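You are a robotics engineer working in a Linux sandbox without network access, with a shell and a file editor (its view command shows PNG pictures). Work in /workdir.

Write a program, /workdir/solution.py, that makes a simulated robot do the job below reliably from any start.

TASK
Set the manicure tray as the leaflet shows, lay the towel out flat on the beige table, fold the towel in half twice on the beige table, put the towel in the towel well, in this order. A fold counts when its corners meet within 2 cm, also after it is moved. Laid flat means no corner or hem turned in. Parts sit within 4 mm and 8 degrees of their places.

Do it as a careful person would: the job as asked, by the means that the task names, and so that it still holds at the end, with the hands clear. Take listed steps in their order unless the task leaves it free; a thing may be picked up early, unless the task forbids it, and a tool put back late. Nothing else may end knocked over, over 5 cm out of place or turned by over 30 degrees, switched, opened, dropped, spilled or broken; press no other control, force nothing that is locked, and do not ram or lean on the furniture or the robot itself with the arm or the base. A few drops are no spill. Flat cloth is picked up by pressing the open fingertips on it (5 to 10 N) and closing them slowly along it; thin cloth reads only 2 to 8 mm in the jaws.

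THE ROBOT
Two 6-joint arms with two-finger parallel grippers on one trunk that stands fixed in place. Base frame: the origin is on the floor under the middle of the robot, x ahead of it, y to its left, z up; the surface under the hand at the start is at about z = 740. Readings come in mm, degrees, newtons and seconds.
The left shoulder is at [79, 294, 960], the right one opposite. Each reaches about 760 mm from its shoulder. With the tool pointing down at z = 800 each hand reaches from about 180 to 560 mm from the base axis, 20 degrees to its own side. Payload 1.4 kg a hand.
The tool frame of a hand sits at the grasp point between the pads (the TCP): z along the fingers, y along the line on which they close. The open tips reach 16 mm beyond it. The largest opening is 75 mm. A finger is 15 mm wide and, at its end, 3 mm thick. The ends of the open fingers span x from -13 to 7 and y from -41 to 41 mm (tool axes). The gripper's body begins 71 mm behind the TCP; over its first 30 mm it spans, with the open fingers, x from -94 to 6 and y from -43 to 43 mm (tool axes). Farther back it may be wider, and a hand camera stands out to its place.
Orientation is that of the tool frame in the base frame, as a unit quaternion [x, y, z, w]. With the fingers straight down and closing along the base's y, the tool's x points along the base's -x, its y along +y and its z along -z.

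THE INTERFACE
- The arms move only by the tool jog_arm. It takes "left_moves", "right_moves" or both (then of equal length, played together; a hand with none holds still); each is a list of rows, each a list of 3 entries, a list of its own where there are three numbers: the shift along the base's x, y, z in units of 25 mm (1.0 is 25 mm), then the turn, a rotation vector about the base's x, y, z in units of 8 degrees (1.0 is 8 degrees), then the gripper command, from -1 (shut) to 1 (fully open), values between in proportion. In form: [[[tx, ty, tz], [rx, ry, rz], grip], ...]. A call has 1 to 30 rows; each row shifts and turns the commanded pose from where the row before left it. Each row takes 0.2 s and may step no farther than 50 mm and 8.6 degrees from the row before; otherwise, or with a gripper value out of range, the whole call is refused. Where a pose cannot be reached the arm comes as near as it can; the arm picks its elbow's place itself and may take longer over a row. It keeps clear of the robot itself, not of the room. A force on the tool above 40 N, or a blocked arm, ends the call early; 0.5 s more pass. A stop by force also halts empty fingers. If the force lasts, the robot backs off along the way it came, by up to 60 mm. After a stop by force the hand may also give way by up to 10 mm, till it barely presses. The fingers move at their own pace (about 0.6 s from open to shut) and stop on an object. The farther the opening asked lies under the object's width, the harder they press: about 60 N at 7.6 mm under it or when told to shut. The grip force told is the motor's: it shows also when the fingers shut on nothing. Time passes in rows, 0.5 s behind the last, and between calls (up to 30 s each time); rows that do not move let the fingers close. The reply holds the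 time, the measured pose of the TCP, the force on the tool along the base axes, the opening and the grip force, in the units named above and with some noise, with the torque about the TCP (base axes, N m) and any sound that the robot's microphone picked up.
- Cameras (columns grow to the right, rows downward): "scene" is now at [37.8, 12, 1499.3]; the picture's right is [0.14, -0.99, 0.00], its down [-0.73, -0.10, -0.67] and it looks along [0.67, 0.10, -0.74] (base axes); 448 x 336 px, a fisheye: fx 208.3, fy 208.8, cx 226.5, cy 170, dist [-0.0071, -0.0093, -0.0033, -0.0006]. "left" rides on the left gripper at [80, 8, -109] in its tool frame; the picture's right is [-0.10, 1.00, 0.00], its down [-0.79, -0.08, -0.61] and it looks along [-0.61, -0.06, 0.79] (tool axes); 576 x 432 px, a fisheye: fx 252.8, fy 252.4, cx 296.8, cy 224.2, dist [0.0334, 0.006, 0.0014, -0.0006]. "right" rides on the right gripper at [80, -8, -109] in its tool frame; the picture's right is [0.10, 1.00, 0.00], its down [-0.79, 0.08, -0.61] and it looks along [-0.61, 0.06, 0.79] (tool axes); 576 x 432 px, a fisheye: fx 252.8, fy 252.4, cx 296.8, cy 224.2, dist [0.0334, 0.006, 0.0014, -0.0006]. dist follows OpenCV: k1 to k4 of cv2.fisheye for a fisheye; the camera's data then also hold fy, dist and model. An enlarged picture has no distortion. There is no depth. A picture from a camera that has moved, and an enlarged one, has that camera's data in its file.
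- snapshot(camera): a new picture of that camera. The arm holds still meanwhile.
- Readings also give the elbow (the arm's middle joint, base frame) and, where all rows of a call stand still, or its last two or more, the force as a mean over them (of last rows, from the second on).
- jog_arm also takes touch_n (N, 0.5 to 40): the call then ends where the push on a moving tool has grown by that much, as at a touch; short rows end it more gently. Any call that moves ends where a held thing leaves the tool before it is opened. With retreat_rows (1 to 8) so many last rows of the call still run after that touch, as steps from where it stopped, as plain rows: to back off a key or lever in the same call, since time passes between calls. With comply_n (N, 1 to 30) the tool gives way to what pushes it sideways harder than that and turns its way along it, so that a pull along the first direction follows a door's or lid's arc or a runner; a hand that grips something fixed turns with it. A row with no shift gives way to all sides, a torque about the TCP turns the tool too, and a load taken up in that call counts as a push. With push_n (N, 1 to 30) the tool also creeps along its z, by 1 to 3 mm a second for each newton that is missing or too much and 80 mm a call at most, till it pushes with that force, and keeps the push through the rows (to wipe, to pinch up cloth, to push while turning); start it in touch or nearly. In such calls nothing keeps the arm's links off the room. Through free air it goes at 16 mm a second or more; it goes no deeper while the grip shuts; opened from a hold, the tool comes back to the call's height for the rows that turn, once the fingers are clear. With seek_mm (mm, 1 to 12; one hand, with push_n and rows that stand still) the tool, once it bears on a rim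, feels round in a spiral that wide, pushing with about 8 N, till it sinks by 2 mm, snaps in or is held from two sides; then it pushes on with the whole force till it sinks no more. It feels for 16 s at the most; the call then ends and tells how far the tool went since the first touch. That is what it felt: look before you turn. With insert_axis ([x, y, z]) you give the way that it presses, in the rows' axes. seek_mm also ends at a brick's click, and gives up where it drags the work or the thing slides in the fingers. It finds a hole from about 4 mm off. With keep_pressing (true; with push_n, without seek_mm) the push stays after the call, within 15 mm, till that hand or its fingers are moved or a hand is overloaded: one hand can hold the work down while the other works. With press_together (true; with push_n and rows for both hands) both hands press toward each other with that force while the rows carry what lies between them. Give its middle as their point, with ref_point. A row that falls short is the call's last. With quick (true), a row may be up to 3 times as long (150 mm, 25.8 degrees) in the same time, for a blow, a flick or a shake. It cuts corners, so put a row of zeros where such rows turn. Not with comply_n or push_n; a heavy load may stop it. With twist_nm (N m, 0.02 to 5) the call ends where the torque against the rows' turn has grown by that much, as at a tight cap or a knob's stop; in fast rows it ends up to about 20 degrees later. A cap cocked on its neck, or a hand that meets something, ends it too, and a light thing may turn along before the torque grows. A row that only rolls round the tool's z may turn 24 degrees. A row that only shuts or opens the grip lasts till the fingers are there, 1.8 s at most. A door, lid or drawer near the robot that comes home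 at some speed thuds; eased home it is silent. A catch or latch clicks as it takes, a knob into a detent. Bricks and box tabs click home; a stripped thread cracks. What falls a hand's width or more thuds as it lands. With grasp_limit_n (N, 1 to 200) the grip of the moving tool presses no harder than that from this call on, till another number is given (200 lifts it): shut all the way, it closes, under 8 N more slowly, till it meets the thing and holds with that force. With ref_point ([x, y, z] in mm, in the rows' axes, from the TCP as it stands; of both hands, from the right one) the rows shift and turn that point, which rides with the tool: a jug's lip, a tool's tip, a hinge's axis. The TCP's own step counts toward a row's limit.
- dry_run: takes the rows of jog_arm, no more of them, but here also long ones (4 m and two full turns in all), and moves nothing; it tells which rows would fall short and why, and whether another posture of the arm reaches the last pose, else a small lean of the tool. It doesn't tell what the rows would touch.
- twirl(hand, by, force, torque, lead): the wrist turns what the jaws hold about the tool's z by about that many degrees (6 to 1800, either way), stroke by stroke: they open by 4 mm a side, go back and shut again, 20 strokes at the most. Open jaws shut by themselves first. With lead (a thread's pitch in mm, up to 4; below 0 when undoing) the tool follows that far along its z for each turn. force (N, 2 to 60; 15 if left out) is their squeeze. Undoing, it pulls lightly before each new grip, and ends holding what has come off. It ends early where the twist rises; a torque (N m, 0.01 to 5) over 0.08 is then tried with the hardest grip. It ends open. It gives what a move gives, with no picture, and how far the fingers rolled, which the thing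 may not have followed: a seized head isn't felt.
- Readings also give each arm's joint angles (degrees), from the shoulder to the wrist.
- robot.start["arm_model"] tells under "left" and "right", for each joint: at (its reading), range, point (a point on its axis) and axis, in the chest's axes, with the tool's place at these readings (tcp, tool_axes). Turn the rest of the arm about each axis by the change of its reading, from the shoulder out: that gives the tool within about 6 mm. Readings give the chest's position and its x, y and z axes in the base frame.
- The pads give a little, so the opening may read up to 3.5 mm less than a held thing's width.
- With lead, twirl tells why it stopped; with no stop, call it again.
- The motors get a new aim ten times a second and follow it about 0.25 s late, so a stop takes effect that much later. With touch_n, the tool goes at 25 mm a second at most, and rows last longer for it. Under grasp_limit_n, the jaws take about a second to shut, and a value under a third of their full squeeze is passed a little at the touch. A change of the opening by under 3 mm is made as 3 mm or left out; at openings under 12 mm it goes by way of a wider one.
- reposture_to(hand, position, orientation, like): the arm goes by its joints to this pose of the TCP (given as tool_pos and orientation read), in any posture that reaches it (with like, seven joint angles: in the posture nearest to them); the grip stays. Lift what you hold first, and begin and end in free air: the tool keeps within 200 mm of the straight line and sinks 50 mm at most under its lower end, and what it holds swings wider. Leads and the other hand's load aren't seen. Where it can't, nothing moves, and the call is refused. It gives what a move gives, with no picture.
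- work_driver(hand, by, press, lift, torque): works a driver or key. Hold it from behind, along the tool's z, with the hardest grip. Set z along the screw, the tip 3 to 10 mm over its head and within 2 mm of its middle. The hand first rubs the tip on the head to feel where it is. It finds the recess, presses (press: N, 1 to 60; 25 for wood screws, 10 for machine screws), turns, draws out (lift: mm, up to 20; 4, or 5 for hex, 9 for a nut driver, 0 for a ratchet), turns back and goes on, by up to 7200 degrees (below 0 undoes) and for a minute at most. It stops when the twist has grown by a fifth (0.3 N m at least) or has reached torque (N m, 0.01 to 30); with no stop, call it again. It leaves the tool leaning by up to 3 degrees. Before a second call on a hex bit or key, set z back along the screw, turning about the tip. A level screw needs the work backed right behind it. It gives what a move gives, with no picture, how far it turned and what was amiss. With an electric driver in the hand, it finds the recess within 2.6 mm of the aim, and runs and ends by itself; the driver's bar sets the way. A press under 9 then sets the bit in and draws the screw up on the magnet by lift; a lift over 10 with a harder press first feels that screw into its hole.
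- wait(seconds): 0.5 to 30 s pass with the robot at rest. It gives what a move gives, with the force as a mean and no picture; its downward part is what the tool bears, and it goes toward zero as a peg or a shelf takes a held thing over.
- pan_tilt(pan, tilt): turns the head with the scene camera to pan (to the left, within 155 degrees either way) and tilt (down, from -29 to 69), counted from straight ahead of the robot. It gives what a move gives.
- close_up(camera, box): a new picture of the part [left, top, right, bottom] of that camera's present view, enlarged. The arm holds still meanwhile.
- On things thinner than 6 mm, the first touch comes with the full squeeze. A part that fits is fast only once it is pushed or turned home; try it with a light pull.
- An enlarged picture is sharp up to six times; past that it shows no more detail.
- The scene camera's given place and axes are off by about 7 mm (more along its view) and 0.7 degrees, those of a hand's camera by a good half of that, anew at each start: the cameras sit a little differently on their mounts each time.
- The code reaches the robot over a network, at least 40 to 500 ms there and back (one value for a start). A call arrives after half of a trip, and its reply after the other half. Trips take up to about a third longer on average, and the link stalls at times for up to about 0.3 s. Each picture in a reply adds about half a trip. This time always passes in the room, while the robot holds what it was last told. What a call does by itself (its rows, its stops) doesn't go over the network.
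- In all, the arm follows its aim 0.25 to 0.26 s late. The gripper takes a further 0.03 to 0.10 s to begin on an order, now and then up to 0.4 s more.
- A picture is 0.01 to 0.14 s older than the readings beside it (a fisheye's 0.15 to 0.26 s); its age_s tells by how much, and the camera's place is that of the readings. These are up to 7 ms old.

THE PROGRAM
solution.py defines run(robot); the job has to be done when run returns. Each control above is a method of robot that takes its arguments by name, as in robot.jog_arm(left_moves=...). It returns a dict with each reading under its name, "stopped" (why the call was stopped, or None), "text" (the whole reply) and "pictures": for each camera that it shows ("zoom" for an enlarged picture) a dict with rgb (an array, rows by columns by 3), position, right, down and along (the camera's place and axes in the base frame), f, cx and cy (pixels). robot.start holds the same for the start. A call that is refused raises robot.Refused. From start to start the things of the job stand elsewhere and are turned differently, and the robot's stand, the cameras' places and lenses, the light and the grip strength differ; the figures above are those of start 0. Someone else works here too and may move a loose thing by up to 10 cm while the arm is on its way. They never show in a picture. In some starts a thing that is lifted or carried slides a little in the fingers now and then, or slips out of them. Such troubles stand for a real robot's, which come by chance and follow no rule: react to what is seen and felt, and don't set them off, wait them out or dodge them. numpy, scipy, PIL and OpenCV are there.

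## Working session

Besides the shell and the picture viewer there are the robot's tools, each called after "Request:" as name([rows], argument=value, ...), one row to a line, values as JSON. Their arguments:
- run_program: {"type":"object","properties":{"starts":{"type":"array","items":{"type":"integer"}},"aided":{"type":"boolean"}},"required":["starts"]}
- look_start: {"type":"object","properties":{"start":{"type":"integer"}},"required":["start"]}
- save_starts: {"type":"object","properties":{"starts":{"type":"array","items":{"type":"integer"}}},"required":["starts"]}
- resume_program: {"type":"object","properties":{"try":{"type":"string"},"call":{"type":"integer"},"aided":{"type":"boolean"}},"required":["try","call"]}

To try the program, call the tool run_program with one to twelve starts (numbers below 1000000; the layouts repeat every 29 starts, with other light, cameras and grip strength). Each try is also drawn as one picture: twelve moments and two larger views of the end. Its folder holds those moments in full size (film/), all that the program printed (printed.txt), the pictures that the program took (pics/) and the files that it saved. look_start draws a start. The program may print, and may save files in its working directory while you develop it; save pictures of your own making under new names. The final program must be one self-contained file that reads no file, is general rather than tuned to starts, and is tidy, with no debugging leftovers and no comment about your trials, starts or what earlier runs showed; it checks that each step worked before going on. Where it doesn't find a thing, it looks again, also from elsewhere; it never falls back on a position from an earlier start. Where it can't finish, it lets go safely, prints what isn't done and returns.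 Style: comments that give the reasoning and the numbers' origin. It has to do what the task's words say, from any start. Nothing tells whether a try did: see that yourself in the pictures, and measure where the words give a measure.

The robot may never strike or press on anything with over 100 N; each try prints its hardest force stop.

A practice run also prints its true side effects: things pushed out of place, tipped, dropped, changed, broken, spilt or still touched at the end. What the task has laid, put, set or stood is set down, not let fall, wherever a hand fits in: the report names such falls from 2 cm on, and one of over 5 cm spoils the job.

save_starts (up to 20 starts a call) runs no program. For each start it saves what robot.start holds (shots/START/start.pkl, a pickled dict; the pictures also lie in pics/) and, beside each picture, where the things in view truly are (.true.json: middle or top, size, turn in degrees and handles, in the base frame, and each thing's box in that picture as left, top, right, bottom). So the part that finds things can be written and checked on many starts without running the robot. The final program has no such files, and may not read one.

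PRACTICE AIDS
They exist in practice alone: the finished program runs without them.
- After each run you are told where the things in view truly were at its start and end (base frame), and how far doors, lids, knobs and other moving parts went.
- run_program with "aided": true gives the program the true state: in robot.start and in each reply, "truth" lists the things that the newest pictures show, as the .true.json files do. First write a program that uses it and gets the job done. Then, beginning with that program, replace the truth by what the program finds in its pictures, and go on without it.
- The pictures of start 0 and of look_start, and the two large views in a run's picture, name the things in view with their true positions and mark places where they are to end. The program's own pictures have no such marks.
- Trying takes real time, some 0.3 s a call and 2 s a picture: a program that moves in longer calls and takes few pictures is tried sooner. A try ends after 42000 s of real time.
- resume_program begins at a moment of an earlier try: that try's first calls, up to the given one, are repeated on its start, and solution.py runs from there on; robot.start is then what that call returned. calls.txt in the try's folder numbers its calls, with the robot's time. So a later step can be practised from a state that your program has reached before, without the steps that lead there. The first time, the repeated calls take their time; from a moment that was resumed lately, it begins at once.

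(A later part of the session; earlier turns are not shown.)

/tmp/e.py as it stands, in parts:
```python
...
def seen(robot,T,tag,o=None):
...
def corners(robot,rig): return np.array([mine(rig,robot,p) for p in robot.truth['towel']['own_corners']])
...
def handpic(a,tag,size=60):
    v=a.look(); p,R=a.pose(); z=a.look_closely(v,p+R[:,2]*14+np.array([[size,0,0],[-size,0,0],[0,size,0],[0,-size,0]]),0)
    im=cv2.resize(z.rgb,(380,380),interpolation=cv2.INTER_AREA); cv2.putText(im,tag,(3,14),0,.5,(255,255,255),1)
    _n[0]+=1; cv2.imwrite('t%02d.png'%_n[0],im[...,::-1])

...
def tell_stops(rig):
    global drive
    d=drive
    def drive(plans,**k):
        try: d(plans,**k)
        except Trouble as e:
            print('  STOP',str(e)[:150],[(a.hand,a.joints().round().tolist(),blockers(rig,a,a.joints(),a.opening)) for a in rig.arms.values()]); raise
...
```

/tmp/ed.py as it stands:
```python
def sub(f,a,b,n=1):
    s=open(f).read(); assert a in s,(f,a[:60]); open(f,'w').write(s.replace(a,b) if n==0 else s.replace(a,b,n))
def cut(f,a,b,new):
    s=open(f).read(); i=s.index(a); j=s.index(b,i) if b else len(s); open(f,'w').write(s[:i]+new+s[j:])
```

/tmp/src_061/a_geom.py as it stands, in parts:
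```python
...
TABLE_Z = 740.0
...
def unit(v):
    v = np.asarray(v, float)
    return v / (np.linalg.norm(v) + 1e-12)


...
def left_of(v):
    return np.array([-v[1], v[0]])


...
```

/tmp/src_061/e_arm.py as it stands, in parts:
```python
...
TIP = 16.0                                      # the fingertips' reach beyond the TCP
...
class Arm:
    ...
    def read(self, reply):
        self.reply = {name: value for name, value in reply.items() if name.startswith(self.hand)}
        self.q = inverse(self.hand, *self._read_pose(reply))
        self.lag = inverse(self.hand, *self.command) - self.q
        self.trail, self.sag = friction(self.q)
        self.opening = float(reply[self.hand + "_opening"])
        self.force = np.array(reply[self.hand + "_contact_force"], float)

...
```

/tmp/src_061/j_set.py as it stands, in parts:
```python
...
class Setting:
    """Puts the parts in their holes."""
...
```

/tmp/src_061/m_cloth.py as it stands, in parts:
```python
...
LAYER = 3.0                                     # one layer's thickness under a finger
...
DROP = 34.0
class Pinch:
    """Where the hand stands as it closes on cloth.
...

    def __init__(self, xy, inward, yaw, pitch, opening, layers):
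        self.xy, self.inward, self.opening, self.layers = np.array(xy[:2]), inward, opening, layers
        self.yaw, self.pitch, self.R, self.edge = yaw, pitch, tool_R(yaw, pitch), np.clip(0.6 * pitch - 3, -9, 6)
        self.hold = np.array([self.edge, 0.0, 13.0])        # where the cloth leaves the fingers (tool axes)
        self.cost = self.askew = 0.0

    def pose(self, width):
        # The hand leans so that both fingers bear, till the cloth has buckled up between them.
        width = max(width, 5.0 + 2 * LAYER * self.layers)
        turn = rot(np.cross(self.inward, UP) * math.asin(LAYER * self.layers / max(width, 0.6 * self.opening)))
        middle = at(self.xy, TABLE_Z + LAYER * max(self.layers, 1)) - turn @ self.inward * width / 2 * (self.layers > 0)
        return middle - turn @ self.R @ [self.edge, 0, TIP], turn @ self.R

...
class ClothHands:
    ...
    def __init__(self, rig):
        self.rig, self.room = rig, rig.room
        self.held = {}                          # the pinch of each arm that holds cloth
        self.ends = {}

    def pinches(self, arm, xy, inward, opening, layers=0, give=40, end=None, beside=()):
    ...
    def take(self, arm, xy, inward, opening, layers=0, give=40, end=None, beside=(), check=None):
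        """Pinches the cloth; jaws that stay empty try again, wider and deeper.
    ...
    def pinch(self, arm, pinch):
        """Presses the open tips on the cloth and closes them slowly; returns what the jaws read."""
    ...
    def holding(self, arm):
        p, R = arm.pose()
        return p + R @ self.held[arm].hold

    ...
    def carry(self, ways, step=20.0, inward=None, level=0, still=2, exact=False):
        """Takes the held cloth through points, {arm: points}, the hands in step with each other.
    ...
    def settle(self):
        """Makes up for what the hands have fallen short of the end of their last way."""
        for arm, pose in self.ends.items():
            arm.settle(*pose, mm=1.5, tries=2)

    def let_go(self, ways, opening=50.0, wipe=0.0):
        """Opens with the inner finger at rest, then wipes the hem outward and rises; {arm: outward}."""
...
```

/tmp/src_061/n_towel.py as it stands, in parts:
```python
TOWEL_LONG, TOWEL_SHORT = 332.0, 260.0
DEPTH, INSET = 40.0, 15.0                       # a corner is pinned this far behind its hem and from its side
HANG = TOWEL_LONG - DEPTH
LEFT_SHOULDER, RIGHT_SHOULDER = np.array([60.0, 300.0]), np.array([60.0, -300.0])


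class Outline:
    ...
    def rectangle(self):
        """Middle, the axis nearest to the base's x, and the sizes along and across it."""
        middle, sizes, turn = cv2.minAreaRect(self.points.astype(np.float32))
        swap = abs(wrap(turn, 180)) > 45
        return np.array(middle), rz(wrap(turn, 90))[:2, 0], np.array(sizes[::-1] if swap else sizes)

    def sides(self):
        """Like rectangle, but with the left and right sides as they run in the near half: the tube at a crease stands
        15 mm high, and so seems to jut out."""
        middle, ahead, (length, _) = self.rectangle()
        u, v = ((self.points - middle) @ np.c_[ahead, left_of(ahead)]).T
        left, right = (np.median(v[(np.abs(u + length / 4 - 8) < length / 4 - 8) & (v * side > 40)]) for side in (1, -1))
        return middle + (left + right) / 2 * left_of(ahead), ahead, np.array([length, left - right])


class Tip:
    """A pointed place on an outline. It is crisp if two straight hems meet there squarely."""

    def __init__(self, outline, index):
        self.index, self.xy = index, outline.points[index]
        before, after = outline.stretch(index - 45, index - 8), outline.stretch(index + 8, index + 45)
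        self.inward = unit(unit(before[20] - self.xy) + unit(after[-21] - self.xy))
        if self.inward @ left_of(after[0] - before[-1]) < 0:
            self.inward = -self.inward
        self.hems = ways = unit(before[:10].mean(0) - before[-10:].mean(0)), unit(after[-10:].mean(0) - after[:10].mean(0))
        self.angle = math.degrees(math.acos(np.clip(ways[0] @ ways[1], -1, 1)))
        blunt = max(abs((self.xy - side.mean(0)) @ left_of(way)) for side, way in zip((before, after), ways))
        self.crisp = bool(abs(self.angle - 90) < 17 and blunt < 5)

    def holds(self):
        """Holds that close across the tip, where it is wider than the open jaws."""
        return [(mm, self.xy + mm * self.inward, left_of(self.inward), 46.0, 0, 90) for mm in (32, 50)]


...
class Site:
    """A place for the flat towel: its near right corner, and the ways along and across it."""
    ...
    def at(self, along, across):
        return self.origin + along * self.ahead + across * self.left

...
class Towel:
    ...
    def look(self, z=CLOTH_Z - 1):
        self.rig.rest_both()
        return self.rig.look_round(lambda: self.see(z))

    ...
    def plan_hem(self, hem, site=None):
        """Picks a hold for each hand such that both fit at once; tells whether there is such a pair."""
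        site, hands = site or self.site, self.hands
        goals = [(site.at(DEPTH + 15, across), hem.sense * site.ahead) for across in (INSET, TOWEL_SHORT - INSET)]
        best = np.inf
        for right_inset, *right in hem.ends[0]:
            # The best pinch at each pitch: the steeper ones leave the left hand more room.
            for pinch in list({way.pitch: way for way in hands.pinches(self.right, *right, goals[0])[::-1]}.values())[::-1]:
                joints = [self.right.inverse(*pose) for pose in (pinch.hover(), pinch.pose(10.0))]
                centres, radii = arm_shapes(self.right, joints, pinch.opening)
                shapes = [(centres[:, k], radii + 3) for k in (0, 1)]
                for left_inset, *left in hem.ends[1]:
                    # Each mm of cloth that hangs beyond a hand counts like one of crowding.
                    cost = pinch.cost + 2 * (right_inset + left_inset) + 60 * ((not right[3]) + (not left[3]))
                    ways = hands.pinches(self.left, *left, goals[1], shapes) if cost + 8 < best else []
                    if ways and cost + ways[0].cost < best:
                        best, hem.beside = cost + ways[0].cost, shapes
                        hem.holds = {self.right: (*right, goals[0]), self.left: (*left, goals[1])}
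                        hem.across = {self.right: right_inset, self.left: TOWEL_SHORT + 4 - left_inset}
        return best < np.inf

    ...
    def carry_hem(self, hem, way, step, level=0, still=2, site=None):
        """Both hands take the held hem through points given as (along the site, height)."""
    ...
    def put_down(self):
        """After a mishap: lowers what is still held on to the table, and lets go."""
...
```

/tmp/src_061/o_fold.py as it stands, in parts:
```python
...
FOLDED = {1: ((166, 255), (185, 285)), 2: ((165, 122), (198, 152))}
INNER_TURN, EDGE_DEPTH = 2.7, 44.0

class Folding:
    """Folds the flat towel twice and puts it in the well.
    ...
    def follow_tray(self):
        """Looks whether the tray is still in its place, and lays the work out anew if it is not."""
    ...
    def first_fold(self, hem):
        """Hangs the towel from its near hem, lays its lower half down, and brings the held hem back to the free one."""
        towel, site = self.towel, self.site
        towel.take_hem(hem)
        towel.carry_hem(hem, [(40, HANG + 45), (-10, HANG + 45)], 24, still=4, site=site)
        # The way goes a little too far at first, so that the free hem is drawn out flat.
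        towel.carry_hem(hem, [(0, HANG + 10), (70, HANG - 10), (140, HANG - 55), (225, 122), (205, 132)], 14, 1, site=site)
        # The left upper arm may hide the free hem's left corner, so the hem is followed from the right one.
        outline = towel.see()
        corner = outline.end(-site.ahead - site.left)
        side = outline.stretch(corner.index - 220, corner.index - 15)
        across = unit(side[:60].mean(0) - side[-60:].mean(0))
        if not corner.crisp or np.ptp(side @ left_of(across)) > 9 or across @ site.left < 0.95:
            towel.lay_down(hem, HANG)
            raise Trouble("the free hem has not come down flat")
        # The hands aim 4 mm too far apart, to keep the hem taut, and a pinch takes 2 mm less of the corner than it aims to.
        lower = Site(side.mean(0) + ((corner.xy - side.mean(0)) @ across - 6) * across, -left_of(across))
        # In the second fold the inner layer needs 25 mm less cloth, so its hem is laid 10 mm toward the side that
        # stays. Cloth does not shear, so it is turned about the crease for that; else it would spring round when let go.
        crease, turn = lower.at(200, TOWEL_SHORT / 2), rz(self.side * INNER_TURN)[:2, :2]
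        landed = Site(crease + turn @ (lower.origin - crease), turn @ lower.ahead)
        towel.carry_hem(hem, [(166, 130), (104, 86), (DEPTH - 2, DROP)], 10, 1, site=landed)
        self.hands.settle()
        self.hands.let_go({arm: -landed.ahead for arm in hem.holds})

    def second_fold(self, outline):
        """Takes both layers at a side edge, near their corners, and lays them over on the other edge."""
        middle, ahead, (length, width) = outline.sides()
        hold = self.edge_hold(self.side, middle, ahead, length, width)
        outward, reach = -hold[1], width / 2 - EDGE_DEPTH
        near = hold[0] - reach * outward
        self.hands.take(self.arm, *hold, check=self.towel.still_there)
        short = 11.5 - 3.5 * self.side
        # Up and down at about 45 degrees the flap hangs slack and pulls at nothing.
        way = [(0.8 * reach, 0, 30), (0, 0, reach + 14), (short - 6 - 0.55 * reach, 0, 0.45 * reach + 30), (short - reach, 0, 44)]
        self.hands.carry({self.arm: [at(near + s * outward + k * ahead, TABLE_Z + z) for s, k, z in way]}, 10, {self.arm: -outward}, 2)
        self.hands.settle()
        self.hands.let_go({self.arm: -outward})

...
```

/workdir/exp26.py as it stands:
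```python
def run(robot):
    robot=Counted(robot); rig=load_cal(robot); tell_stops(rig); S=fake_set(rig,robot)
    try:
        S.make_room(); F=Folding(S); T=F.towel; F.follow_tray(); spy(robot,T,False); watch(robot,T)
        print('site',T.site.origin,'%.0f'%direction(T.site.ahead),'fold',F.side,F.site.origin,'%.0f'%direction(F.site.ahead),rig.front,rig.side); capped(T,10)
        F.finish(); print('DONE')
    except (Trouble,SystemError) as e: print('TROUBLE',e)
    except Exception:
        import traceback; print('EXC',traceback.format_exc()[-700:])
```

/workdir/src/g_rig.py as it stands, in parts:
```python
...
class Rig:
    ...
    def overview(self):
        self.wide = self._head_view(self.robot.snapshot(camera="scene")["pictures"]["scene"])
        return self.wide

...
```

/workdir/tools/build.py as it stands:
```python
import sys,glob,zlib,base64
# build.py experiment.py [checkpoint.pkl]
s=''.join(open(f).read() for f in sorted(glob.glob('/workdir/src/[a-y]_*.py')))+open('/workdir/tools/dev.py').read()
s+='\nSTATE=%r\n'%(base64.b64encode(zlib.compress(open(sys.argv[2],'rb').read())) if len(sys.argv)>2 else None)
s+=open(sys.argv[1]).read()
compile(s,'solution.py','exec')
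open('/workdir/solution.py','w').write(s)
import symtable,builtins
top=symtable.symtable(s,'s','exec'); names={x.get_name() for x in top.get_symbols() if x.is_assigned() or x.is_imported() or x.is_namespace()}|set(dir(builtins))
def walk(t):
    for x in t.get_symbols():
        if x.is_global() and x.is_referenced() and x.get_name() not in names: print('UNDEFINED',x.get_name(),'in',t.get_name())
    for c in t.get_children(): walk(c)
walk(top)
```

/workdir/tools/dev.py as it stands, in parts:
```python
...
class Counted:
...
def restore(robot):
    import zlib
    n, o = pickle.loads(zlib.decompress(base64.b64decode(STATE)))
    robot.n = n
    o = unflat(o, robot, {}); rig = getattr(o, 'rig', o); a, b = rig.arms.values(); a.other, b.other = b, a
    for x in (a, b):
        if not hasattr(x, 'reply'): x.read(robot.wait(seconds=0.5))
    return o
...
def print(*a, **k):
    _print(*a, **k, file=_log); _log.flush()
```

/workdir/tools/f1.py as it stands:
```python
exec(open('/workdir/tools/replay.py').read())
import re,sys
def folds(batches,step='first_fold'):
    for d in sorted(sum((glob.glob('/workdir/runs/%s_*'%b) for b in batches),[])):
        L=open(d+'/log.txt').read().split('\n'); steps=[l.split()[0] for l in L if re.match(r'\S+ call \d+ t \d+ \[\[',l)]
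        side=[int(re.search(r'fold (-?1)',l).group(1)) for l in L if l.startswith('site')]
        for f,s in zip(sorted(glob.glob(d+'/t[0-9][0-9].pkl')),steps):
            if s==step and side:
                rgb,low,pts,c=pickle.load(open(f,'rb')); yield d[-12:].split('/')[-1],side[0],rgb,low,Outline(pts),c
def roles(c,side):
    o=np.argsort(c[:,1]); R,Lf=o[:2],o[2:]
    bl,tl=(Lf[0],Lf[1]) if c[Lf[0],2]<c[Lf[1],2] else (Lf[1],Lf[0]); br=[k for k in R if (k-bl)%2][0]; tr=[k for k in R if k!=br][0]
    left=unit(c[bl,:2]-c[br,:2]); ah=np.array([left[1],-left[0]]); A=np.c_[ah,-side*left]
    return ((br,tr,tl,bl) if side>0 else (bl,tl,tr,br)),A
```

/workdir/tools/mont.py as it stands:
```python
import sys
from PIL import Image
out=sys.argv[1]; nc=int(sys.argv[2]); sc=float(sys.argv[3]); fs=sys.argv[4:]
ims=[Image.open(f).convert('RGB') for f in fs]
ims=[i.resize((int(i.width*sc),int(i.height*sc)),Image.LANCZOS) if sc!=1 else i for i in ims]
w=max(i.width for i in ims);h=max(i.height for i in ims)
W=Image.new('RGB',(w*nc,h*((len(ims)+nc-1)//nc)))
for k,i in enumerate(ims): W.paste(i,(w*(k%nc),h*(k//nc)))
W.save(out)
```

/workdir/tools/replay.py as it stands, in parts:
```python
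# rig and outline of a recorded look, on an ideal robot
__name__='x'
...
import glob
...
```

```bash
cd /workdir && python tools/build.py exp26.py >/dev/null; cat > /tmp/t40.py <<'E'
exec(open('/workdir/tools/f1.py').read())
F2={n:(o,c) for n,s,r,l,o,c in folds(['059','060','061'],'second_fold')}
rows=[]
for name,side,rgb,low,o,c1 in folds(['059','060','061']):
    if name not in F2: continue
    o2,c=F2[name]; (bs,ts,tm,bm),A=roles(c1,side); m,ah,(L,W)=o.sides(); out=-side*left_of(ah)
    u,v=((o.points-m)@np.c_[ah,out]).T
    far=(u>40)&(np.abs(v)<W/2-25); kf=np.polyfit(v[far],u[far],1)
    near=(u<-40)&(np.abs(v)<W/2-25); kn=np.polyfit(v[near],u[near],1)
    f1=(c1[:,:2]-m)@np.c_[ah,out]; f2=(c[:,:2]-m)@np.c_[ah,out]
    bis=((f1[bs,0]+f1[ts,0])-(f1[bm,0]+f1[tm,0]))/2   # along difference stay-moved in the rectangle's axes
    land=((f2[bm,0]+f2[tm,0])-(f1[bm,0]+f1[tm,0]))/2; stay=((f2[bs,0]+f2[ts,0])-(f1[bs,0]+f1[ts,0]))/2
    err=((f2[bm,0]+f2[tm,0])-(f2[bs,0]+f2[ts,0]))/2
    rows.append((side,kf[0]*260,kn[0]*260,bis,land,stay,err,L))
    print(name.ljust(13),'%+d'%side,'far %.0f near %.0f | stay-moved %.0f land %.0f stay %.0f err %.0f L %.0f'%rows[-1][1:])
r=np.array(rows); r=r[np.abs(r[:,6])<30]; print(r.mean(0).round(1),r.std(0).round(1)); print(np.corrcoef(r.T).round(2))
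E
python /tmp/t40.py; cat tools/comp2.py | head -30
```

```text
059_start100  -1 far -11 near -1 | stay-moved -2 land 2 stay -3 err 7 L 175
059_start104  -1 far -3 near 3 | stay-moved -4 land 11 stay -2 err 17 L 177
059_start105  -1 far 0 near 4 | stay-moved -2 land -11 stay -2 err -7 L 162
059_start107  +1 far -4 near 0 | stay-moved 2 land -2 stay -3 err -2 L 173
059_start109  -1 far -13 near -1 | stay-moved -4 land 5 stay -3 err 13 L 176
059_start110  +1 far -7 near -1 | stay-moved 4 land -2 stay -1 err -4 L 176
059_start111  +1 far -5 near 1 | stay-moved -2 land 4 stay -3 err 9 L 176
059_start88   +1 far -8 near -1 | stay-moved -0 land -1 stay -4 err 3 L 173
059_start95   -1 far -4 near 5 | stay-moved -2 land 7 stay -3 err 12 L 178
059_start97   -1 far -10 near -2 | stay-moved -1 land -4 stay -3 err 1 L 174
060_start118  -1 far -1 near 1 | stay-moved 4 land 8 stay -3 err 7 L 175
060_start119  -1 far -3 near 3 | stay-moved 6 land 1 stay -3 err -1 L 174
060_start121  -1 far 2 near 4 | stay-moved 1 land -1 stay -1 err -1 L 174
060_start123  -1 far 1 near 2 | stay-moved 5 land -1 stay -2 err -5 L 174
060_start125  -1 far -3 near 4 | stay-moved 3 land -2 stay -3 err -1 L 173
060_start127  -1 far -10 near -1 | stay-moved -2 land 0 stay -2 err 4 L 174
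060_start128  -1 far 2 near 5 | stay-moved -0 land -3 stay -2 err -1 L 175
060_start130  -1 far -8 near 1 | stay-moved 1 land 1 stay -3 err 3 L 175
060_start137  +1 far -1 near 2 | stay-moved 6 land 4 stay -2 err 1 L 173
060_start141  -1 far -11 near -3 | stay-moved -3 land 0 stay -4 err 7 L 176
060_start143  -1 far -0 near 4 | stay-moved 8 land 2 stay -4 err -2 L 174
061_start0    -1 far -3 near 2 | stay-moved 7 land -1 stay -4 err -3 L 174
061_start1    -1 far -9 near -2 | stay-moved -3 land -1 stay -3 err 5 L 178
061_start12   -1 far -1 near 0 | stay-moved 5 land -0 stay -5 err 0 L 176
061_start16   -1 far -8 near -1 | stay-moved -7 land -0 stay -3 err 10 L 177
061_start19   +1 far -6 near -1 | stay-moved 1 land 1 stay -3 err 3 L 174
061_start21   +1 far -9 near -0 | stay-moved -7 land -3 stay -4 err 8 L 178
061_start26   +1 far -6 near -4 | stay-moved -1 land -4 stay -2 err -1 L 175
061_start4    -1 far -1 near 0 | stay-moved 6 land 0 stay -5 err -0 L 174
061_start5    +1 far -4 near 2 | stay-moved 5 land 1 stay -3 err -2 L 172
[ -0.4  -4.8   0.9   0.8   0.4  -3.    2.5 174.6] [0.9 4.1 2.3 4.1 4.  0.9 5.7 2.7]
[[ 1.  -0.1 -0.3  0.  -0.1  0.2 -0.1 -0. ]
 [-0.1  1.   0.8  0.6 -0.1  0.1 -0.5 -0.4]
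 [-0.3  0.8  1.   0.4  0.1  0.2 -0.2 -0.3]
 [ 0.   0.6  0.4  1.   0.  -0.2 -0.7 -0.3]
 [-0.1 -0.1  0.1  0.   1.  -0.1  0.7  0.5]
 [ 0.2  0.1  0.2 -0.2 -0.1  1.  -0.1 -0.2]
 [-0.1 -0.5 -0.2 -0.7  0.7 -0.1  1.   0.6]
 [-0.  -0.4 -0.3 -0.3  0.5 -0.2  0.6  1. ]]
import sys,re,glob,numpy as np
I=lambda a: str(np.round(a).astype(int).tolist()).replace(', ',',')
rows=[]
for d in sorted(sum((glob.glob('/workdir/runs/%s_*'%b) for b in sys.argv[1:]),[]),key=lambda d:(d.split('/')[-1][:3],int(d.split('start')[1]))):
    L=open(d+'/log.txt').read().split('\n'); prev=None; pin={}; let=None
    for l in L:
        if l.startswith('site'): side=int(re.search(r'fold (-?1)',l).group(1))
        m=re.match(r' pinch (\w+) \[ *([\d.-]+) +([\d.-]+) *\].*yaw (-?\d+) tilt (\d+) -> ([\d.]+)',l)
        if m: pin=(np.array([float(m.group(2)),float(m.group(3))]),int(m.group(4)),int(m.group(5)),m.group(6))
        m=re.match(r"  let (\[.*?'\]) (\[\[.*?\]\]) (\[\[.*\]\])",l)
        if m: let=(m.group(1),np.array(eval(m.group(2)),float),np.array(eval(m.group(3)),float))
        m=re.match(r'(\w+) call \d+ t \d+ (\[\[.*?\]\]).*rect \[ *(\d+)\. +(\d+)\.\]',l)
        if not m: continue
        c=np.array(eval(m.group(2)),float)
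        if m.group(1)=='second_fold':
            p=prev; o=np.argsort(p[:,1]); R,Lf=o[:2],o[2:]
            bs=c[:,2].argmin() if c[:,2].min()<744 and (c[:,2]<744).sum()==1 else None
            if bs is None: continue
            ts=[k for k in (R if bs in R else Lf) if k!=bs][0]; bm=[k for k in range(4) if k not in (bs,ts) and (k-bs)%2][0]; tm=6-bs-ts-bm
            out=(p[bs]-p[bm])[:2]; out/=np.linalg.norm(out); ah=np.array([out[1],-out[0]]); ah*=np.sign(ah[0]); A=np.c_[ah,out]
            f=lambda a,b:(a[:2]-b[:2])@A
            print(d.split('/')[-1][1:3],d.split('start')[1],'%+d'%side,'Tm1',I(f(p[tm],p[bm])),'pin',I(f(pin[0],p[bm])),'y%d'%pin[1],pin[3],'Bs moved',I(f(let[2][bs],p[bs])),I(f(c[bs],let[2][bs])),'hold',I(f(let[1][0],let[2][bs])),'at let Tm',I(np.r_[f(let[2][tm],let[1][0]),let[2][tm][2]-740]),'Bm',I(np.r_[f(let[2][bm],let[1][0]),let[2][bm][2]-740]),'land Tm',I(f(c[tm],let[1][0])),'Bm',I(f(c[bm],let[1][0])),m.group(4))
        prev=c
```

```bash
cd /workdir && ls runs/059_start88 | head -30; grep -n "short" runs/059_start88/*.py | head; python tools/comp2.py 058 059 060 061 | grep ' +1 '
```

```text
calls.txt
ck_616.pkl
ck_648.pkl
ck_683.pkl
ck_723.pkl
ck_742.pkl
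ck_761.pkl
film
film.png
log.txt
pics
printed.txt
solution.py
t01.pkl
t01.png
t02.pkl
t02.png
t03.pkl
t03.png
t04.pkl
t04.png
t05.pkl
t05.png
t06.pkl
t06.png
792:        """Corners in joint space of a short way to goal that keeps so many mm off things.
794:        The shortest way through a set of likely and random postures is tried leg by leg."""
1812:        """The tool's pose that sets the held part at goal, and how many mm short of it the fingertips would touch."""
1827:        p, R, short = self.aim(name, move, goal, 0.05)
1835:                p, R, short = self.aim(name, move, goal, 2.0)
1849:            for height, slack in ((max(HOLE_DEPTH - 8, short), 4.0), (short or -1, 5.5)):
1859:                print("  in", here + axes @ self.held.p - goal.p, short)
1860:                if np.linalg.norm(here + axes @ self.held.p - goal.p - short * UP) < 9 + np.linalg.norm(shift):
1904:        """Lowers the tool to this pose. If it stays short, it pushes a little and wiggles, so that a part slips
1905:        off the hole's chamfer. Tells by how much it stays short in the end, and whether it pushed."""
59 88 +1 Tm1 [-5,14] pin [65,40] y-7 8.1 Bs moved [-1,-9] [-1,0] hold [71,-39] at let Tm [-73,7,62] Bm [-24,-36,26] land Tm [-68,51] Bm [-66,38] 142
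59 107 +1 Tm1 [-4,14] pin [66,44] y0 9.0 Bs moved [0,-8] [-2,1] hold [65,-36] at let Tm [-72,1,74] Bm [-40,-39,38] land Tm [-75,45] Bm [-65,36] 139
59 110 +1 Tm1 [-6,22] pin [68,41] y0 8.5 Bs moved [-1,-7] [0,0] hold [70,-34] at let Tm [-71,13,56] Bm [-57,9,61] land Tm [-70,39] Bm [-73,23] 147
59 111 +1 Tm1 [-10,12] pin [63,42] y3 8.7 Bs moved [-1,-6] [-1,0] hold [68,-39] at let Tm [-66,13,75] Bm [-43,-31,54] land Tm [-66,52] Bm [-58,41] 137
60 137 +1 Tm1 [-2,5] pin [75,41] y-9 8.7 Bs moved [0,-9] [-1,-1] hold [71,-40] at let Tm [-69,6,74] Bm [-40,-41,33] land Tm [-73,60] Bm [-73,45] 146
61 5 +1 Tm1 [-4,8] pin [70,43] y-26 8.6 Bs moved [-1,-9] [0,1] hold [68,-41] at let Tm [-62,-16,68] Bm [-45,-37,37] land Tm [-71,61] Bm [-69,47] 145
61 19 +1 Tm1 [-5,8] pin [65,42] y-2 8.1 Bs moved [-1,-10] [-1,1] hold [69,-39] at let Tm [-63,-1,76] Bm [-35,-43,34] land Tm [-66,53] Bm [-66,36] 142
61 21 +1 Tm1 [-13,5] pin [61,40] y-8 8.4 Bs moved [-2,-8] [0,0] hold [71,-44] at let Tm [-72,0,73] Bm [-32,-36,56] land Tm [-69,63] Bm [-62,45] 145
61 26 +1 Tm1 [-8,5] pin [61,40] y4 8.8 Bs moved [0,-5] [-1,0] hold [65,-46] at let Tm [-69,-18,61] Bm [-44,-37,45] land Tm [-70,53] Bm [-67,34] 141
```

```bash
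cd /workdir && grep -n -A12 "def second_fold" runs/059_start88/solution.py; python tools/comp2.py 059 060 061 | grep ' -1 '
```

```text
2844:    def second_fold(self, outline):
2845-        """Takes both layers at a side edge, near their corners, and lays them over on the other edge."""
2846-        middle, ahead, (length, width) = outline.sides()
2847-        hold = self.edge_hold(self.side, middle, ahead, length, width)
2848-        outward, reach = -hold[1], width / 2 - EDGE_DEPTH
2849-        near = hold[0] - reach * outward
2850-        self.hands.take(self.arm, *hold, check=self.towel.still_there)
2851-        short = 16 - 7 * self.side
2852-        # Up and down at about 45 degrees the flap hangs slack and pulls at nothing.
2853-        way = [(0.8 * reach, 0, 30), (0, 0, reach + 14), (short - 6 - 0.55 * reach, 0, 0.45 * reach + 30), (short - reach, 0, 44)]
2854-        self.hands.carry({self.arm: [at(near + s * outward + k * ahead, TABLE_Z + z) for s, k, z in way]}, 10, {self.arm: -outward}, 2)
2855-        self.hands.settle()
2856-        self.hands.let_go({self.arm: -outward})
59 95 -1 Tm1 [-13,14] pin [58,42] y0 8.0 Bs moved [0,-5] [-1,-1] hold [62,-48] at let Tm [-56,-8,71] Bm [-28,-11,65] land Tm [-62,51] Bm [-44,46] 137
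59 97 -1 Tm1 [-7,17] pin [65,44] y0 8.4 Bs moved [-1,-4] [-1,-1] hold [72,-46] at let Tm [-72,17,66] Bm [-51,-36,46] land Tm [-76,47] Bm [-67,43] 136
59 100 -1 Tm1 [-9,14] pin [62,43] y0 7.1 Bs moved [-1,-7] [-1,-1] hold [65,-46] at let Tm [-64,17,74] Bm [-43,-29,42] land Tm [-65,54] Bm [-57,41] 145
59 104 -1 Tm1 [-14,18] pin [59,44] y2 7.8 Bs moved [0,-6] [-1,-1] hold [66,-48] at let Tm [-69,20,69] Bm [-49,-24,46] land Tm [-63,50] Bm [-45,42] 138
59 105 -1 Tm1 [-26,16] pin [45,47] y1 7.3 Bs moved [-2,-7] [0,0] hold [51,-44] at let Tm [-63,14,86] Bm [-59,-42,69] land Tm [-72,52] Bm [-64,24] 151
59 109 -1 Tm1 [-12,23] pin [59,41] y1 7.2 Bs moved [-1,-7] [-1,-1] hold [70,-42] at let Tm [-67,23,65] Bm [-46,-22,43] land Tm [-67,53] Bm [-48,49] 138
60 118 -1 Tm1 [-4,11] pin [69,42] y2 10.7 Bs moved [-2,-3] [-1,-1] hold [72,-46] at let Tm [-59,-8,78] Bm [-49,-13,53] land Tm [-69,54] Bm [-59,35] 147
60 119 -1 Tm1 [-7,14] pin [66,43] y2 8.1 Bs moved [-2,-9] [0,-1] hold [68,-42] at let Tm [-63,12,78] Bm [-50,-33,54] land Tm [-70,48] Bm [-67,33] 145
60 121 -1 Tm1 [1,7] pin [66,43] y3 10.8 Bs moved [-1,-4] [0,0] hold [65,-51] at let Tm [-61,-17,61] Bm [-60,-22,46] land Tm [-64,55] Bm [-67,36] 143
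60 123 -1 Tm1 [-4,15] pin [70,42] y1 7.3 Bs moved [0,-6] [-1,0] hold [72,-40] at let Tm [-78,6,61] Bm [-49,-41,39] land Tm [-77,43] Bm [-72,42] 142
60 125 -1 Tm1 [-3,15] pin [69,46] y3 8.8 Bs moved [-2,-9] [-2,0] hold [70,-42] at let Tm [-68,9,78] Bm [-53,-35,53] land Tm [-74,48] Bm [-72,34] 145
60 127 -1 Tm1 [-8,15] pin [66,43] y0 8.4 Bs moved [-1,-5] [-1,-2] hold [73,-41] at let Tm [-69,17,70] Bm [-46,-39,42] land Tm [-72,49] Bm [-65,40] 144
60 128 -1 Tm1 [1,4] pin [69,44] y1 8.2 Bs moved [-2,-7] [0,-1] hold [68,-46] at let Tm [-60,-5,84] Bm [-59,-27,54] land Tm [-69,59] Bm [-71,39] 147
60 130 -1 Tm1 [-8,16] pin [63,44] y0 7.4 Bs moved [-3,-9] [0,-2] hold [68,-39] at let Tm [-64,15,72] Bm [-44,-38,46] land Tm [-68,46] Bm [-61,34] 146
60 141 -1 Tm1 [-11,19] pin [63,44] y0 12.2 Bs moved [-2,-4] [-1,-1] hold [71,-41] at let Tm [-72,3,69] Bm [-49,-17,63] land Tm [-71,47] Bm [-56,41] 144
60 143 -1 Tm1 [-4,8] pin [68,45] y1 8.4 Bs moved [-2,-8] [0,-1] hold [66,-42] at let Tm [-64,13,72] Bm [-45,-41,45] land Tm [-70,44] Bm [-67,31] 145
61 0 -1 Tm1 [-6,12] pin [66,46] y3 8.8 Bs moved [-3,-6] [0,-1] hold [68,-37] at let Tm [-61,-2,80] Bm [-49,-39,45] land Tm [-72,57] Bm [-67,44] 144
61 1 -1 Tm1 [-15,22] pin [56,43] y0 7.5 Bs moved [-2,-7] [-1,0] hold [67,-39] at let Tm [-65,16,70] Bm [-43,-23,45] land Tm [-65,46] Bm [-52,41] 140
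61 4 -1 Tm1 [-6,9] pin [67,45] y-1 12.0 Bs moved [-1,-5] [-1,-1] hold [68,-41] at let Tm [-60,-24,65] Bm [-52,-29,51] land Tm [-70,47] Bm [-67,33] 149
61 12 -1 Tm1 [-9,11] pin [63,45] y-1 8.1 Bs moved [-4,-3] [0,0] hold [69,-43] at let Tm [-64,1,81] Bm [-49,-34,48] land Tm [-70,52] Bm [-64,36] 145
61 16 -1 Tm1 [-14,20] pin [58,43] y-5 6.5 Bs moved [-2,-6] [-1,-1] hold [73,-33] at let Tm [-70,13,72] Bm [-44,-24,43] land Tm [-68,49] Bm [-52,39] 147
```

```bash
cd /workdir && cp -r src /tmp/src_066 && python - <<'E'
exec(open('/tmp/ed.py').read())
f='src/o_fold.py'
sub(f,"INNER_TURN, EDGE_DEPTH = 2.7, 44.0","EDGE_DEPTH = 44.0                               # the second fold pins both layers this far from their edge")
cut(f,"        # The hands aim 4 mm too far apart","        self.hands.settle()",'''        # In the second fold the inner layer needs 22 mm less cloth (half a turn round a 7 mm layer), so its hem is laid
        # half of that toward the side that stays. Pinched corners land 8 mm to the left of where they are aimed.
        landed = Site(side.mean(0) + ((corner.xy - side.mean(0)) @ across - 8 - 11.5 * self.side) * across, -left_of(across))
        # A taut hem would make the corners jump as they are let go.
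        hem.across[towel.left] -= TAUT
        towel.carry_hem(hem, [(166, 130), (104, 86), (DEPTH - 1, DROP)], 10, 1, site=landed)
''')
sub(f,"short = 11.5 - 3.5 * self.side","# The inner layers stand out, and seen from the head, more so on the left; the outer one is aimed short of them.\n        short = 10.5 - 3.5 * self.side")
sub(f,"""[(0.8 * reach, 0, 30), (0, 0, reach + 14), (short - 6 - 0.55 * reach, 0, 0.45 * reach + 30), (short - reach, 0, 44)]""","""[(0.8 * reach, 30), (0, reach + 14), (short - 6 - 0.55 * reach, 0.45 * reach + 30), (short - reach, 44)]""")
sub(f,"at(near + s * outward + k * ahead, TABLE_Z + z) for s, k, z in way","at(near + s * outward, TABLE_Z + z) for s, z in way")
f='src/n_towel.py'
sub(f,"HANG = TOWEL_LONG - DEPTH\n","HANG = TOWEL_LONG - DEPTH\nTAUT = 4.0                                      # the hands carry a hem this much farther apart than they took it\n")
sub(f,"TOWEL_SHORT + 4 - left_inset","TOWEL_SHORT + TAUT - left_inset")
cut(f,"    def sides(self):","class Tip:",'''    def sides(self):
        """Like rectangle, for a folded towel: the axis is square to the crease at the far side, and the left and
        right sides are as they run in the near half, since the tube at a crease stands 15 mm high and seems to jut out."""
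        middle, ahead, (length, width) = self.rectangle()
        u, v = ((self.points - middle) @ np.c_[ahead, left_of(ahead)]).T
        crease = (u > length / 4) & (np.abs(v) < width / 2 - 25)
        ahead = unit(ahead - np.polyfit(v[crease], u[crease], 1)[0] * left_of(ahead))
        u, v = ((self.points - middle) @ np.c_[ahead, left_of(ahead)]).T
        left, right = (np.median(v[(np.abs(u + length / 4 - 8) < length / 4 - 8) & (v * side > 40)]) for side in (1, -1))
        return middle + (left + right) / 2 * left_of(ahead), ahead, np.array([length, left - right])


''')
f='src/m_cloth.py'
sub(f,"def __init__(self, xy, inward, yaw, pitch, opening, layers):\n        self.xy, self.inward, self.opening, self.layers = np.array(xy[:2]), inward, opening, layers",
"def __init__(self, xy, inward, yaw, pitch, opening, layers, under):\n        self.xy, self.inward, self.opening, self.layers, self.under = np.array(xy[:2]), inward, opening, layers, under")
sub(f,"math.asin(LAYER * self.layers / max","math.asin((LAYER * (self.layers - self.under) - getattr(Pinch, 'HIGHER', 0) * (self.under > 0)) / max")
sub(f,"LAYER * max(self.layers, 1))","LAYER * max(self.layers + self.under, 1))")
sub(f,"        self.ends = {}\n","        self.ends, self.under = {}, 0           # under: so many layers are to stay on the table\n")
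sub(f,"pitch, opening, layers)\n            pinch.askew","pitch, opening, layers, self.under)\n            pinch.askew")
E
cat > exp32.py <<'E'
def run(robot):
    robot=Counted(robot); rig=restore(robot); rig.table=None; tell_stops(rig)
    S=Setting(rig); S.follow_tray=lambda:None; F=Folding(S); T=F.towel; F.follow_tray(); H=T.hands
    for k,(hand,higher) in enumerate([('right',0),('left',0),('right',2),('left',2),('right',-1.5),('left',-1.5),('right',4),('left',4)]):
        T.last='t%d'%k; o=T.look(); o,c=seen(robot,T,'%s %s'%(hand,higher),o); arm=rig.arms[hand]
        m,ah,(L,W)=o.sides(); s=1 if hand=='left' else -1; pair=np.argsort(-s*c[:,1])[:2]; top=pair[c[pair,2].argmax()]; bot=pair[c[pair,2].argmin()]
        xy=c[top,:2]+DEPTH*ah-s*INSET*left_of(ah); Pinch.HIGHER=higher; H.under=1
        try:
            p=H.take(arm,xy,ah,DEPTH+14,1,30); P,R=arm.pose(); w=arm.opening; handpic(arm,'%s %s %.1f'%(hand,higher,w))
            start=H.holding(arm); H.carry({arm:[start+[10,0,45]]},12); rig.overview(); d=corners(robot,rig); handpic(arm,'lifted')
            print('RESULT',hand,higher,'pitch',p.pitch,'w',w,'tip z %.1f'%((P+R@[p.edge,0,TIP])[2]-TABLE_Z),'top-bot',((c[top]-c[bot])[:2]@np.c_[ah,left_of(ah)]).round(),'top',(d[top]-c[top]).round(),'bottom',(d[bot]-c[bot]).round())
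            H.carry({arm:[at(xy,TABLE_Z+DROP)]},12); H.let_go({arm:-ah})
        except Trouble as e: print('RESULT',hand,higher,e); T.put_down()
    seen(robot,T,'end')
E
ls runs/061_start0/ck*; grep -E ' call ' runs/061_start0/log.txt | cut -c1-60; ./b.sh exp32.py runs/061_start0/ck_124.pkl
```

```text
runs/061_start0/ck_124.pkl
runs/061_start0/ck_144.pkl
runs/061_start0/ck_163.pkl
runs/061_start0/ck_17.pkl
runs/061_start0/ck_48.pkl
runs/061_start0/ck_84.pkl
None call 17 t 10 [[505, 284, 744], [421, 230, 743], [256, 1
turn_over call 48 t 88 [[316, 396, 745], [333, 144, 743], [5
lay_flat call 84 t 170 [[264, 424, 744], [259, 171, 744], [5
first_fold call 124 t 249 [[324, 445, 752], [325, 194, 749],
second_fold call 144 t 281 [[320, 437, 747], [311, 451, 759]
put_in_well call 163 t 325 [[316, -73, 753], [304, -83, 758]
```

Request:
resume_program(try="061_start0", call=124, aided=true)

```text
start 0: the program ran to its end; ended at 528 s after 165 calls; force stops 0; side effects: none; picture: runs/067_start0/film.png
truly, at the start (base frame, mm): manicure tray middle [425.0, 16.0, 752.0], turned -89.0 degrees; hand lotion bottle middle [605.0, -326.0, 768.0], turned -117.0 degrees; cleanser bottle middle [430.0, -504.0, 782.0], turned 74.0 degrees; shine block middle [542.0, -382.0, 782.0], turned 152.0 degrees; salon file middle [522.0, -215.0, 805.0], turned -90.0 degrees; soaking cup middle [308.0, -430.0, 761.0], turned -95.0 degrees; cuticle cream jar middle [244.0, -225.0, 766.0], turned -176.0 degrees; dappen pot middle [470.0, -406.0, 758.0], turned 161.0 degrees; cuticle pusher middle [375.0, -295.0, 806.0], turned -90.0 degrees; towel middle [410.0, 228.0, 764.0], its own corners [[500.0, 294.0, 744.0], [417.0, 238.0, 743.0], [254.0, 177.0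, 750.0], [454.0, 303.0, 762.0]], 28% lying open; beige table top [627.0, -390.0, 740.0], turned -90.0 degrees; towel well top [363.0, 15.0, 746.0], turned -89.0 degrees; manicure board middle [410.0, -255.0, 754.0], turned -90.0 degrees
truly, at the end (base frame, mm): manicure tray middle [425.0, 16.0, 752.0], turned -89.0 degrees; hand lotion bottle middle [605.0, -326.0, 768.0], turned -117.0 degrees; cleanser bottle middle [430.0, -504.0, 782.0], turned 74.0 degrees; shine block middle [542.0, -382.0, 782.0], turned 152.0 degrees; salon file middle [522.0, -215.0, 805.0], turned -90.0 degrees; soaking cup middle [308.0, -430.0, 761.0], turned -95.0 degrees; cuticle cream jar middle [244.0, -225.0, 766.0], turned -176.0 degrees; dappen pot middle [470.0, -406.0, 758.0], turned 161.0 degrees; towel middle [368.0, 320.0, 746.0], its own corners [[290.0, 448.0, 752.0], [288.0, 202.0, 749.0], [293.0, 186.0, 743.0], [283.0, 437.0, 743.0]], 51% lying open; beige table top [627.0, -390.0, 740.0], turned -90.0 degrees; towel well top [363.0, 15.0, 746.0], turned -89.0 degrees
```

```bash
cd /workdir && cat runs/067_start0/printed.txt | cut -c1-220; ls runs/067_start0; ls runs/067_start0/t*.png
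```

```text
calls.txt
film
film.png
log.txt
pics
printed.txt
solution.py
t01.pkl
t01.png
t02.png
t03.png
t04.pkl
t04.png
t05.png
t06.png
t07.pkl
t07.png
t08.png
t09.png
t10.pkl
t10.png
t11.png
t12.png
t13.pkl
t13.png
t14.png
t15.png
t16.pkl
t16.png
t17.png
t18.png
t19.pkl
t19.png
t20.png
t21.png
t22.pkl
t22.png
t23.png
t24.png
t25.pkl
t25.png
runs/067_start0/t01.png
runs/067_start0/t02.png
runs/067_start0/t03.png
runs/067_start0/t04.png
runs/067_start0/t05.png
runs/067_start0/t06.png
runs/067_start0/t07.png
runs/067_start0/t08.png
runs/067_start0/t09.png
runs/067_start0/t10.png
runs/067_start0/t11.png
runs/067_start0/t12.png
runs/067_start0/t13.png
runs/067_start0/t14.png
runs/067_start0/t15.png
runs/067_start0/t16.png
runs/067_start0/t17.png
runs/067_start0/t18.png
runs/067_start0/t19.png
runs/067_start0/t20.png
runs/067_start0/t21.png
runs/067_start0/t22.png
runs/067_start0/t23.png
runs/067_start0/t24.png
runs/067_start0/t25.png
```

```bash
cd /workdir && grep RESULT runs/067_start0/log.txt | cut -c1-220; python tools/mont.py v/m.png 6 0.7 runs/067_start0/t0[1-9].png runs/067_start0/t1[0-8].png
```

```text
RESULT right 0 pitch 30 w 6.8 tip z 3.1 top-bot [-6. 13.] top [33.  2. 37.] bottom [-11.  -1.   0.]
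RESULT left 0 pitch -10 w 4.0 tip z 5.5 top-bot [1. 1.] top [37.  5. 42.] bottom [-6. -1.  1.]
RESULT right 2 pitch 30 w 5.1 tip z 2.8 top-bot [-3. 19.] top [24. -4. 38.] bottom [-11.   2.   0.]
RESULT left 2 pitch -10 w 5.3 tip z 5.9 top-bot [1. 3.] top [35. -1. 42.] bottom [-8. -2.  2.]
RESULT right -1.5 pitch 30 w 6.4 tip z 3.0 top-bot [-3. 17.] top [36.  0. 45.] bottom [28.  5. 47.]
RESULT left -1.5 pitch -10 w 9.0 tip z 5.1 top-bot [ 5. 12.] top [32. -3. 43.] bottom [40. -2. 40.]
RESULT right 4 pitch 30 w 5.1 tip z 3.6 top-bot [-2. 12.] top [32.  1. 37.] bottom [-11.   0.   1.]
RESULT left 4 pitch -10 w 3.9 tip z 6.2 top-bot [3. 9.] top [33. -2. 43.] bottom [-6.  0.  0.]
```

View /workdir/v/m.png

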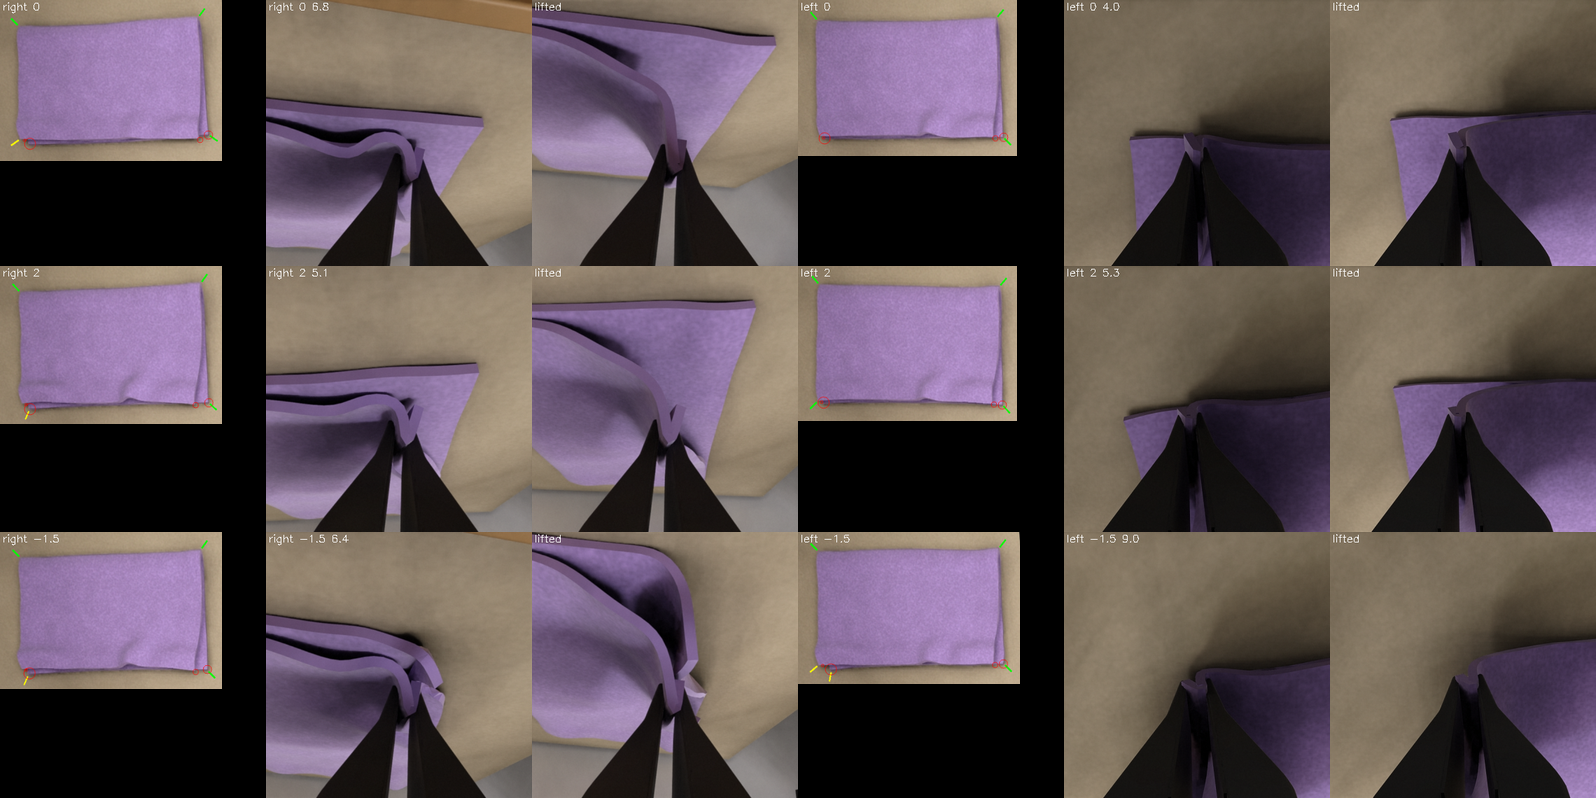

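```bash
cd /workdir && python tools/build.py exp26.py >/dev/null; cat > /tmp/t41.py <<'E'
exec(open('/workdir/tools/f1.py').read())
ims=[]
for name,side,rgb,low,o,c in folds(['059','060','061']):
    if int(name.split('start')[1]) not in (88,107,110,111,137,5,21,118,121,123,127,128,141,0,1,12): continue
    (bs,ts,tm,bm),A=roles(c,side); m,ah,(L,W)=o.sides(); out=-side*left_of(ah); row=[]
    for sgn in (1,-1):
        us=np.arange(70,-20,-.5); vs=np.arange(20,-60,-.5)
        P=m+(us-L/2)[:,None,None]*ah+sgn*(vs+W/2)[None,:,None]*out
        im=cv2.remap(rgb,((P-low)/.7).astype(np.float32),None,cv2.INTER_CUBIC); row.append(im)
    im=np.hstack(row); f=lambda a,b:((c[a]-c[b])[:2]@A).round().astype(int).tolist()
    cv2.putText(im,'%s %+d Ts%s  Tm%s'%(name.split('start')[1],side,f(ts,bs),f(tm,bm)),(3,14),0,.45,(255,255,255),1); ims.append(im)
cv2.imwrite('v/m.png',np.vstack([np.hstack(ims[k:k+4]) for k in range(0,16,4)])[...,::-1])
E
python /tmp/t41.py
```

```text
(no output)
```

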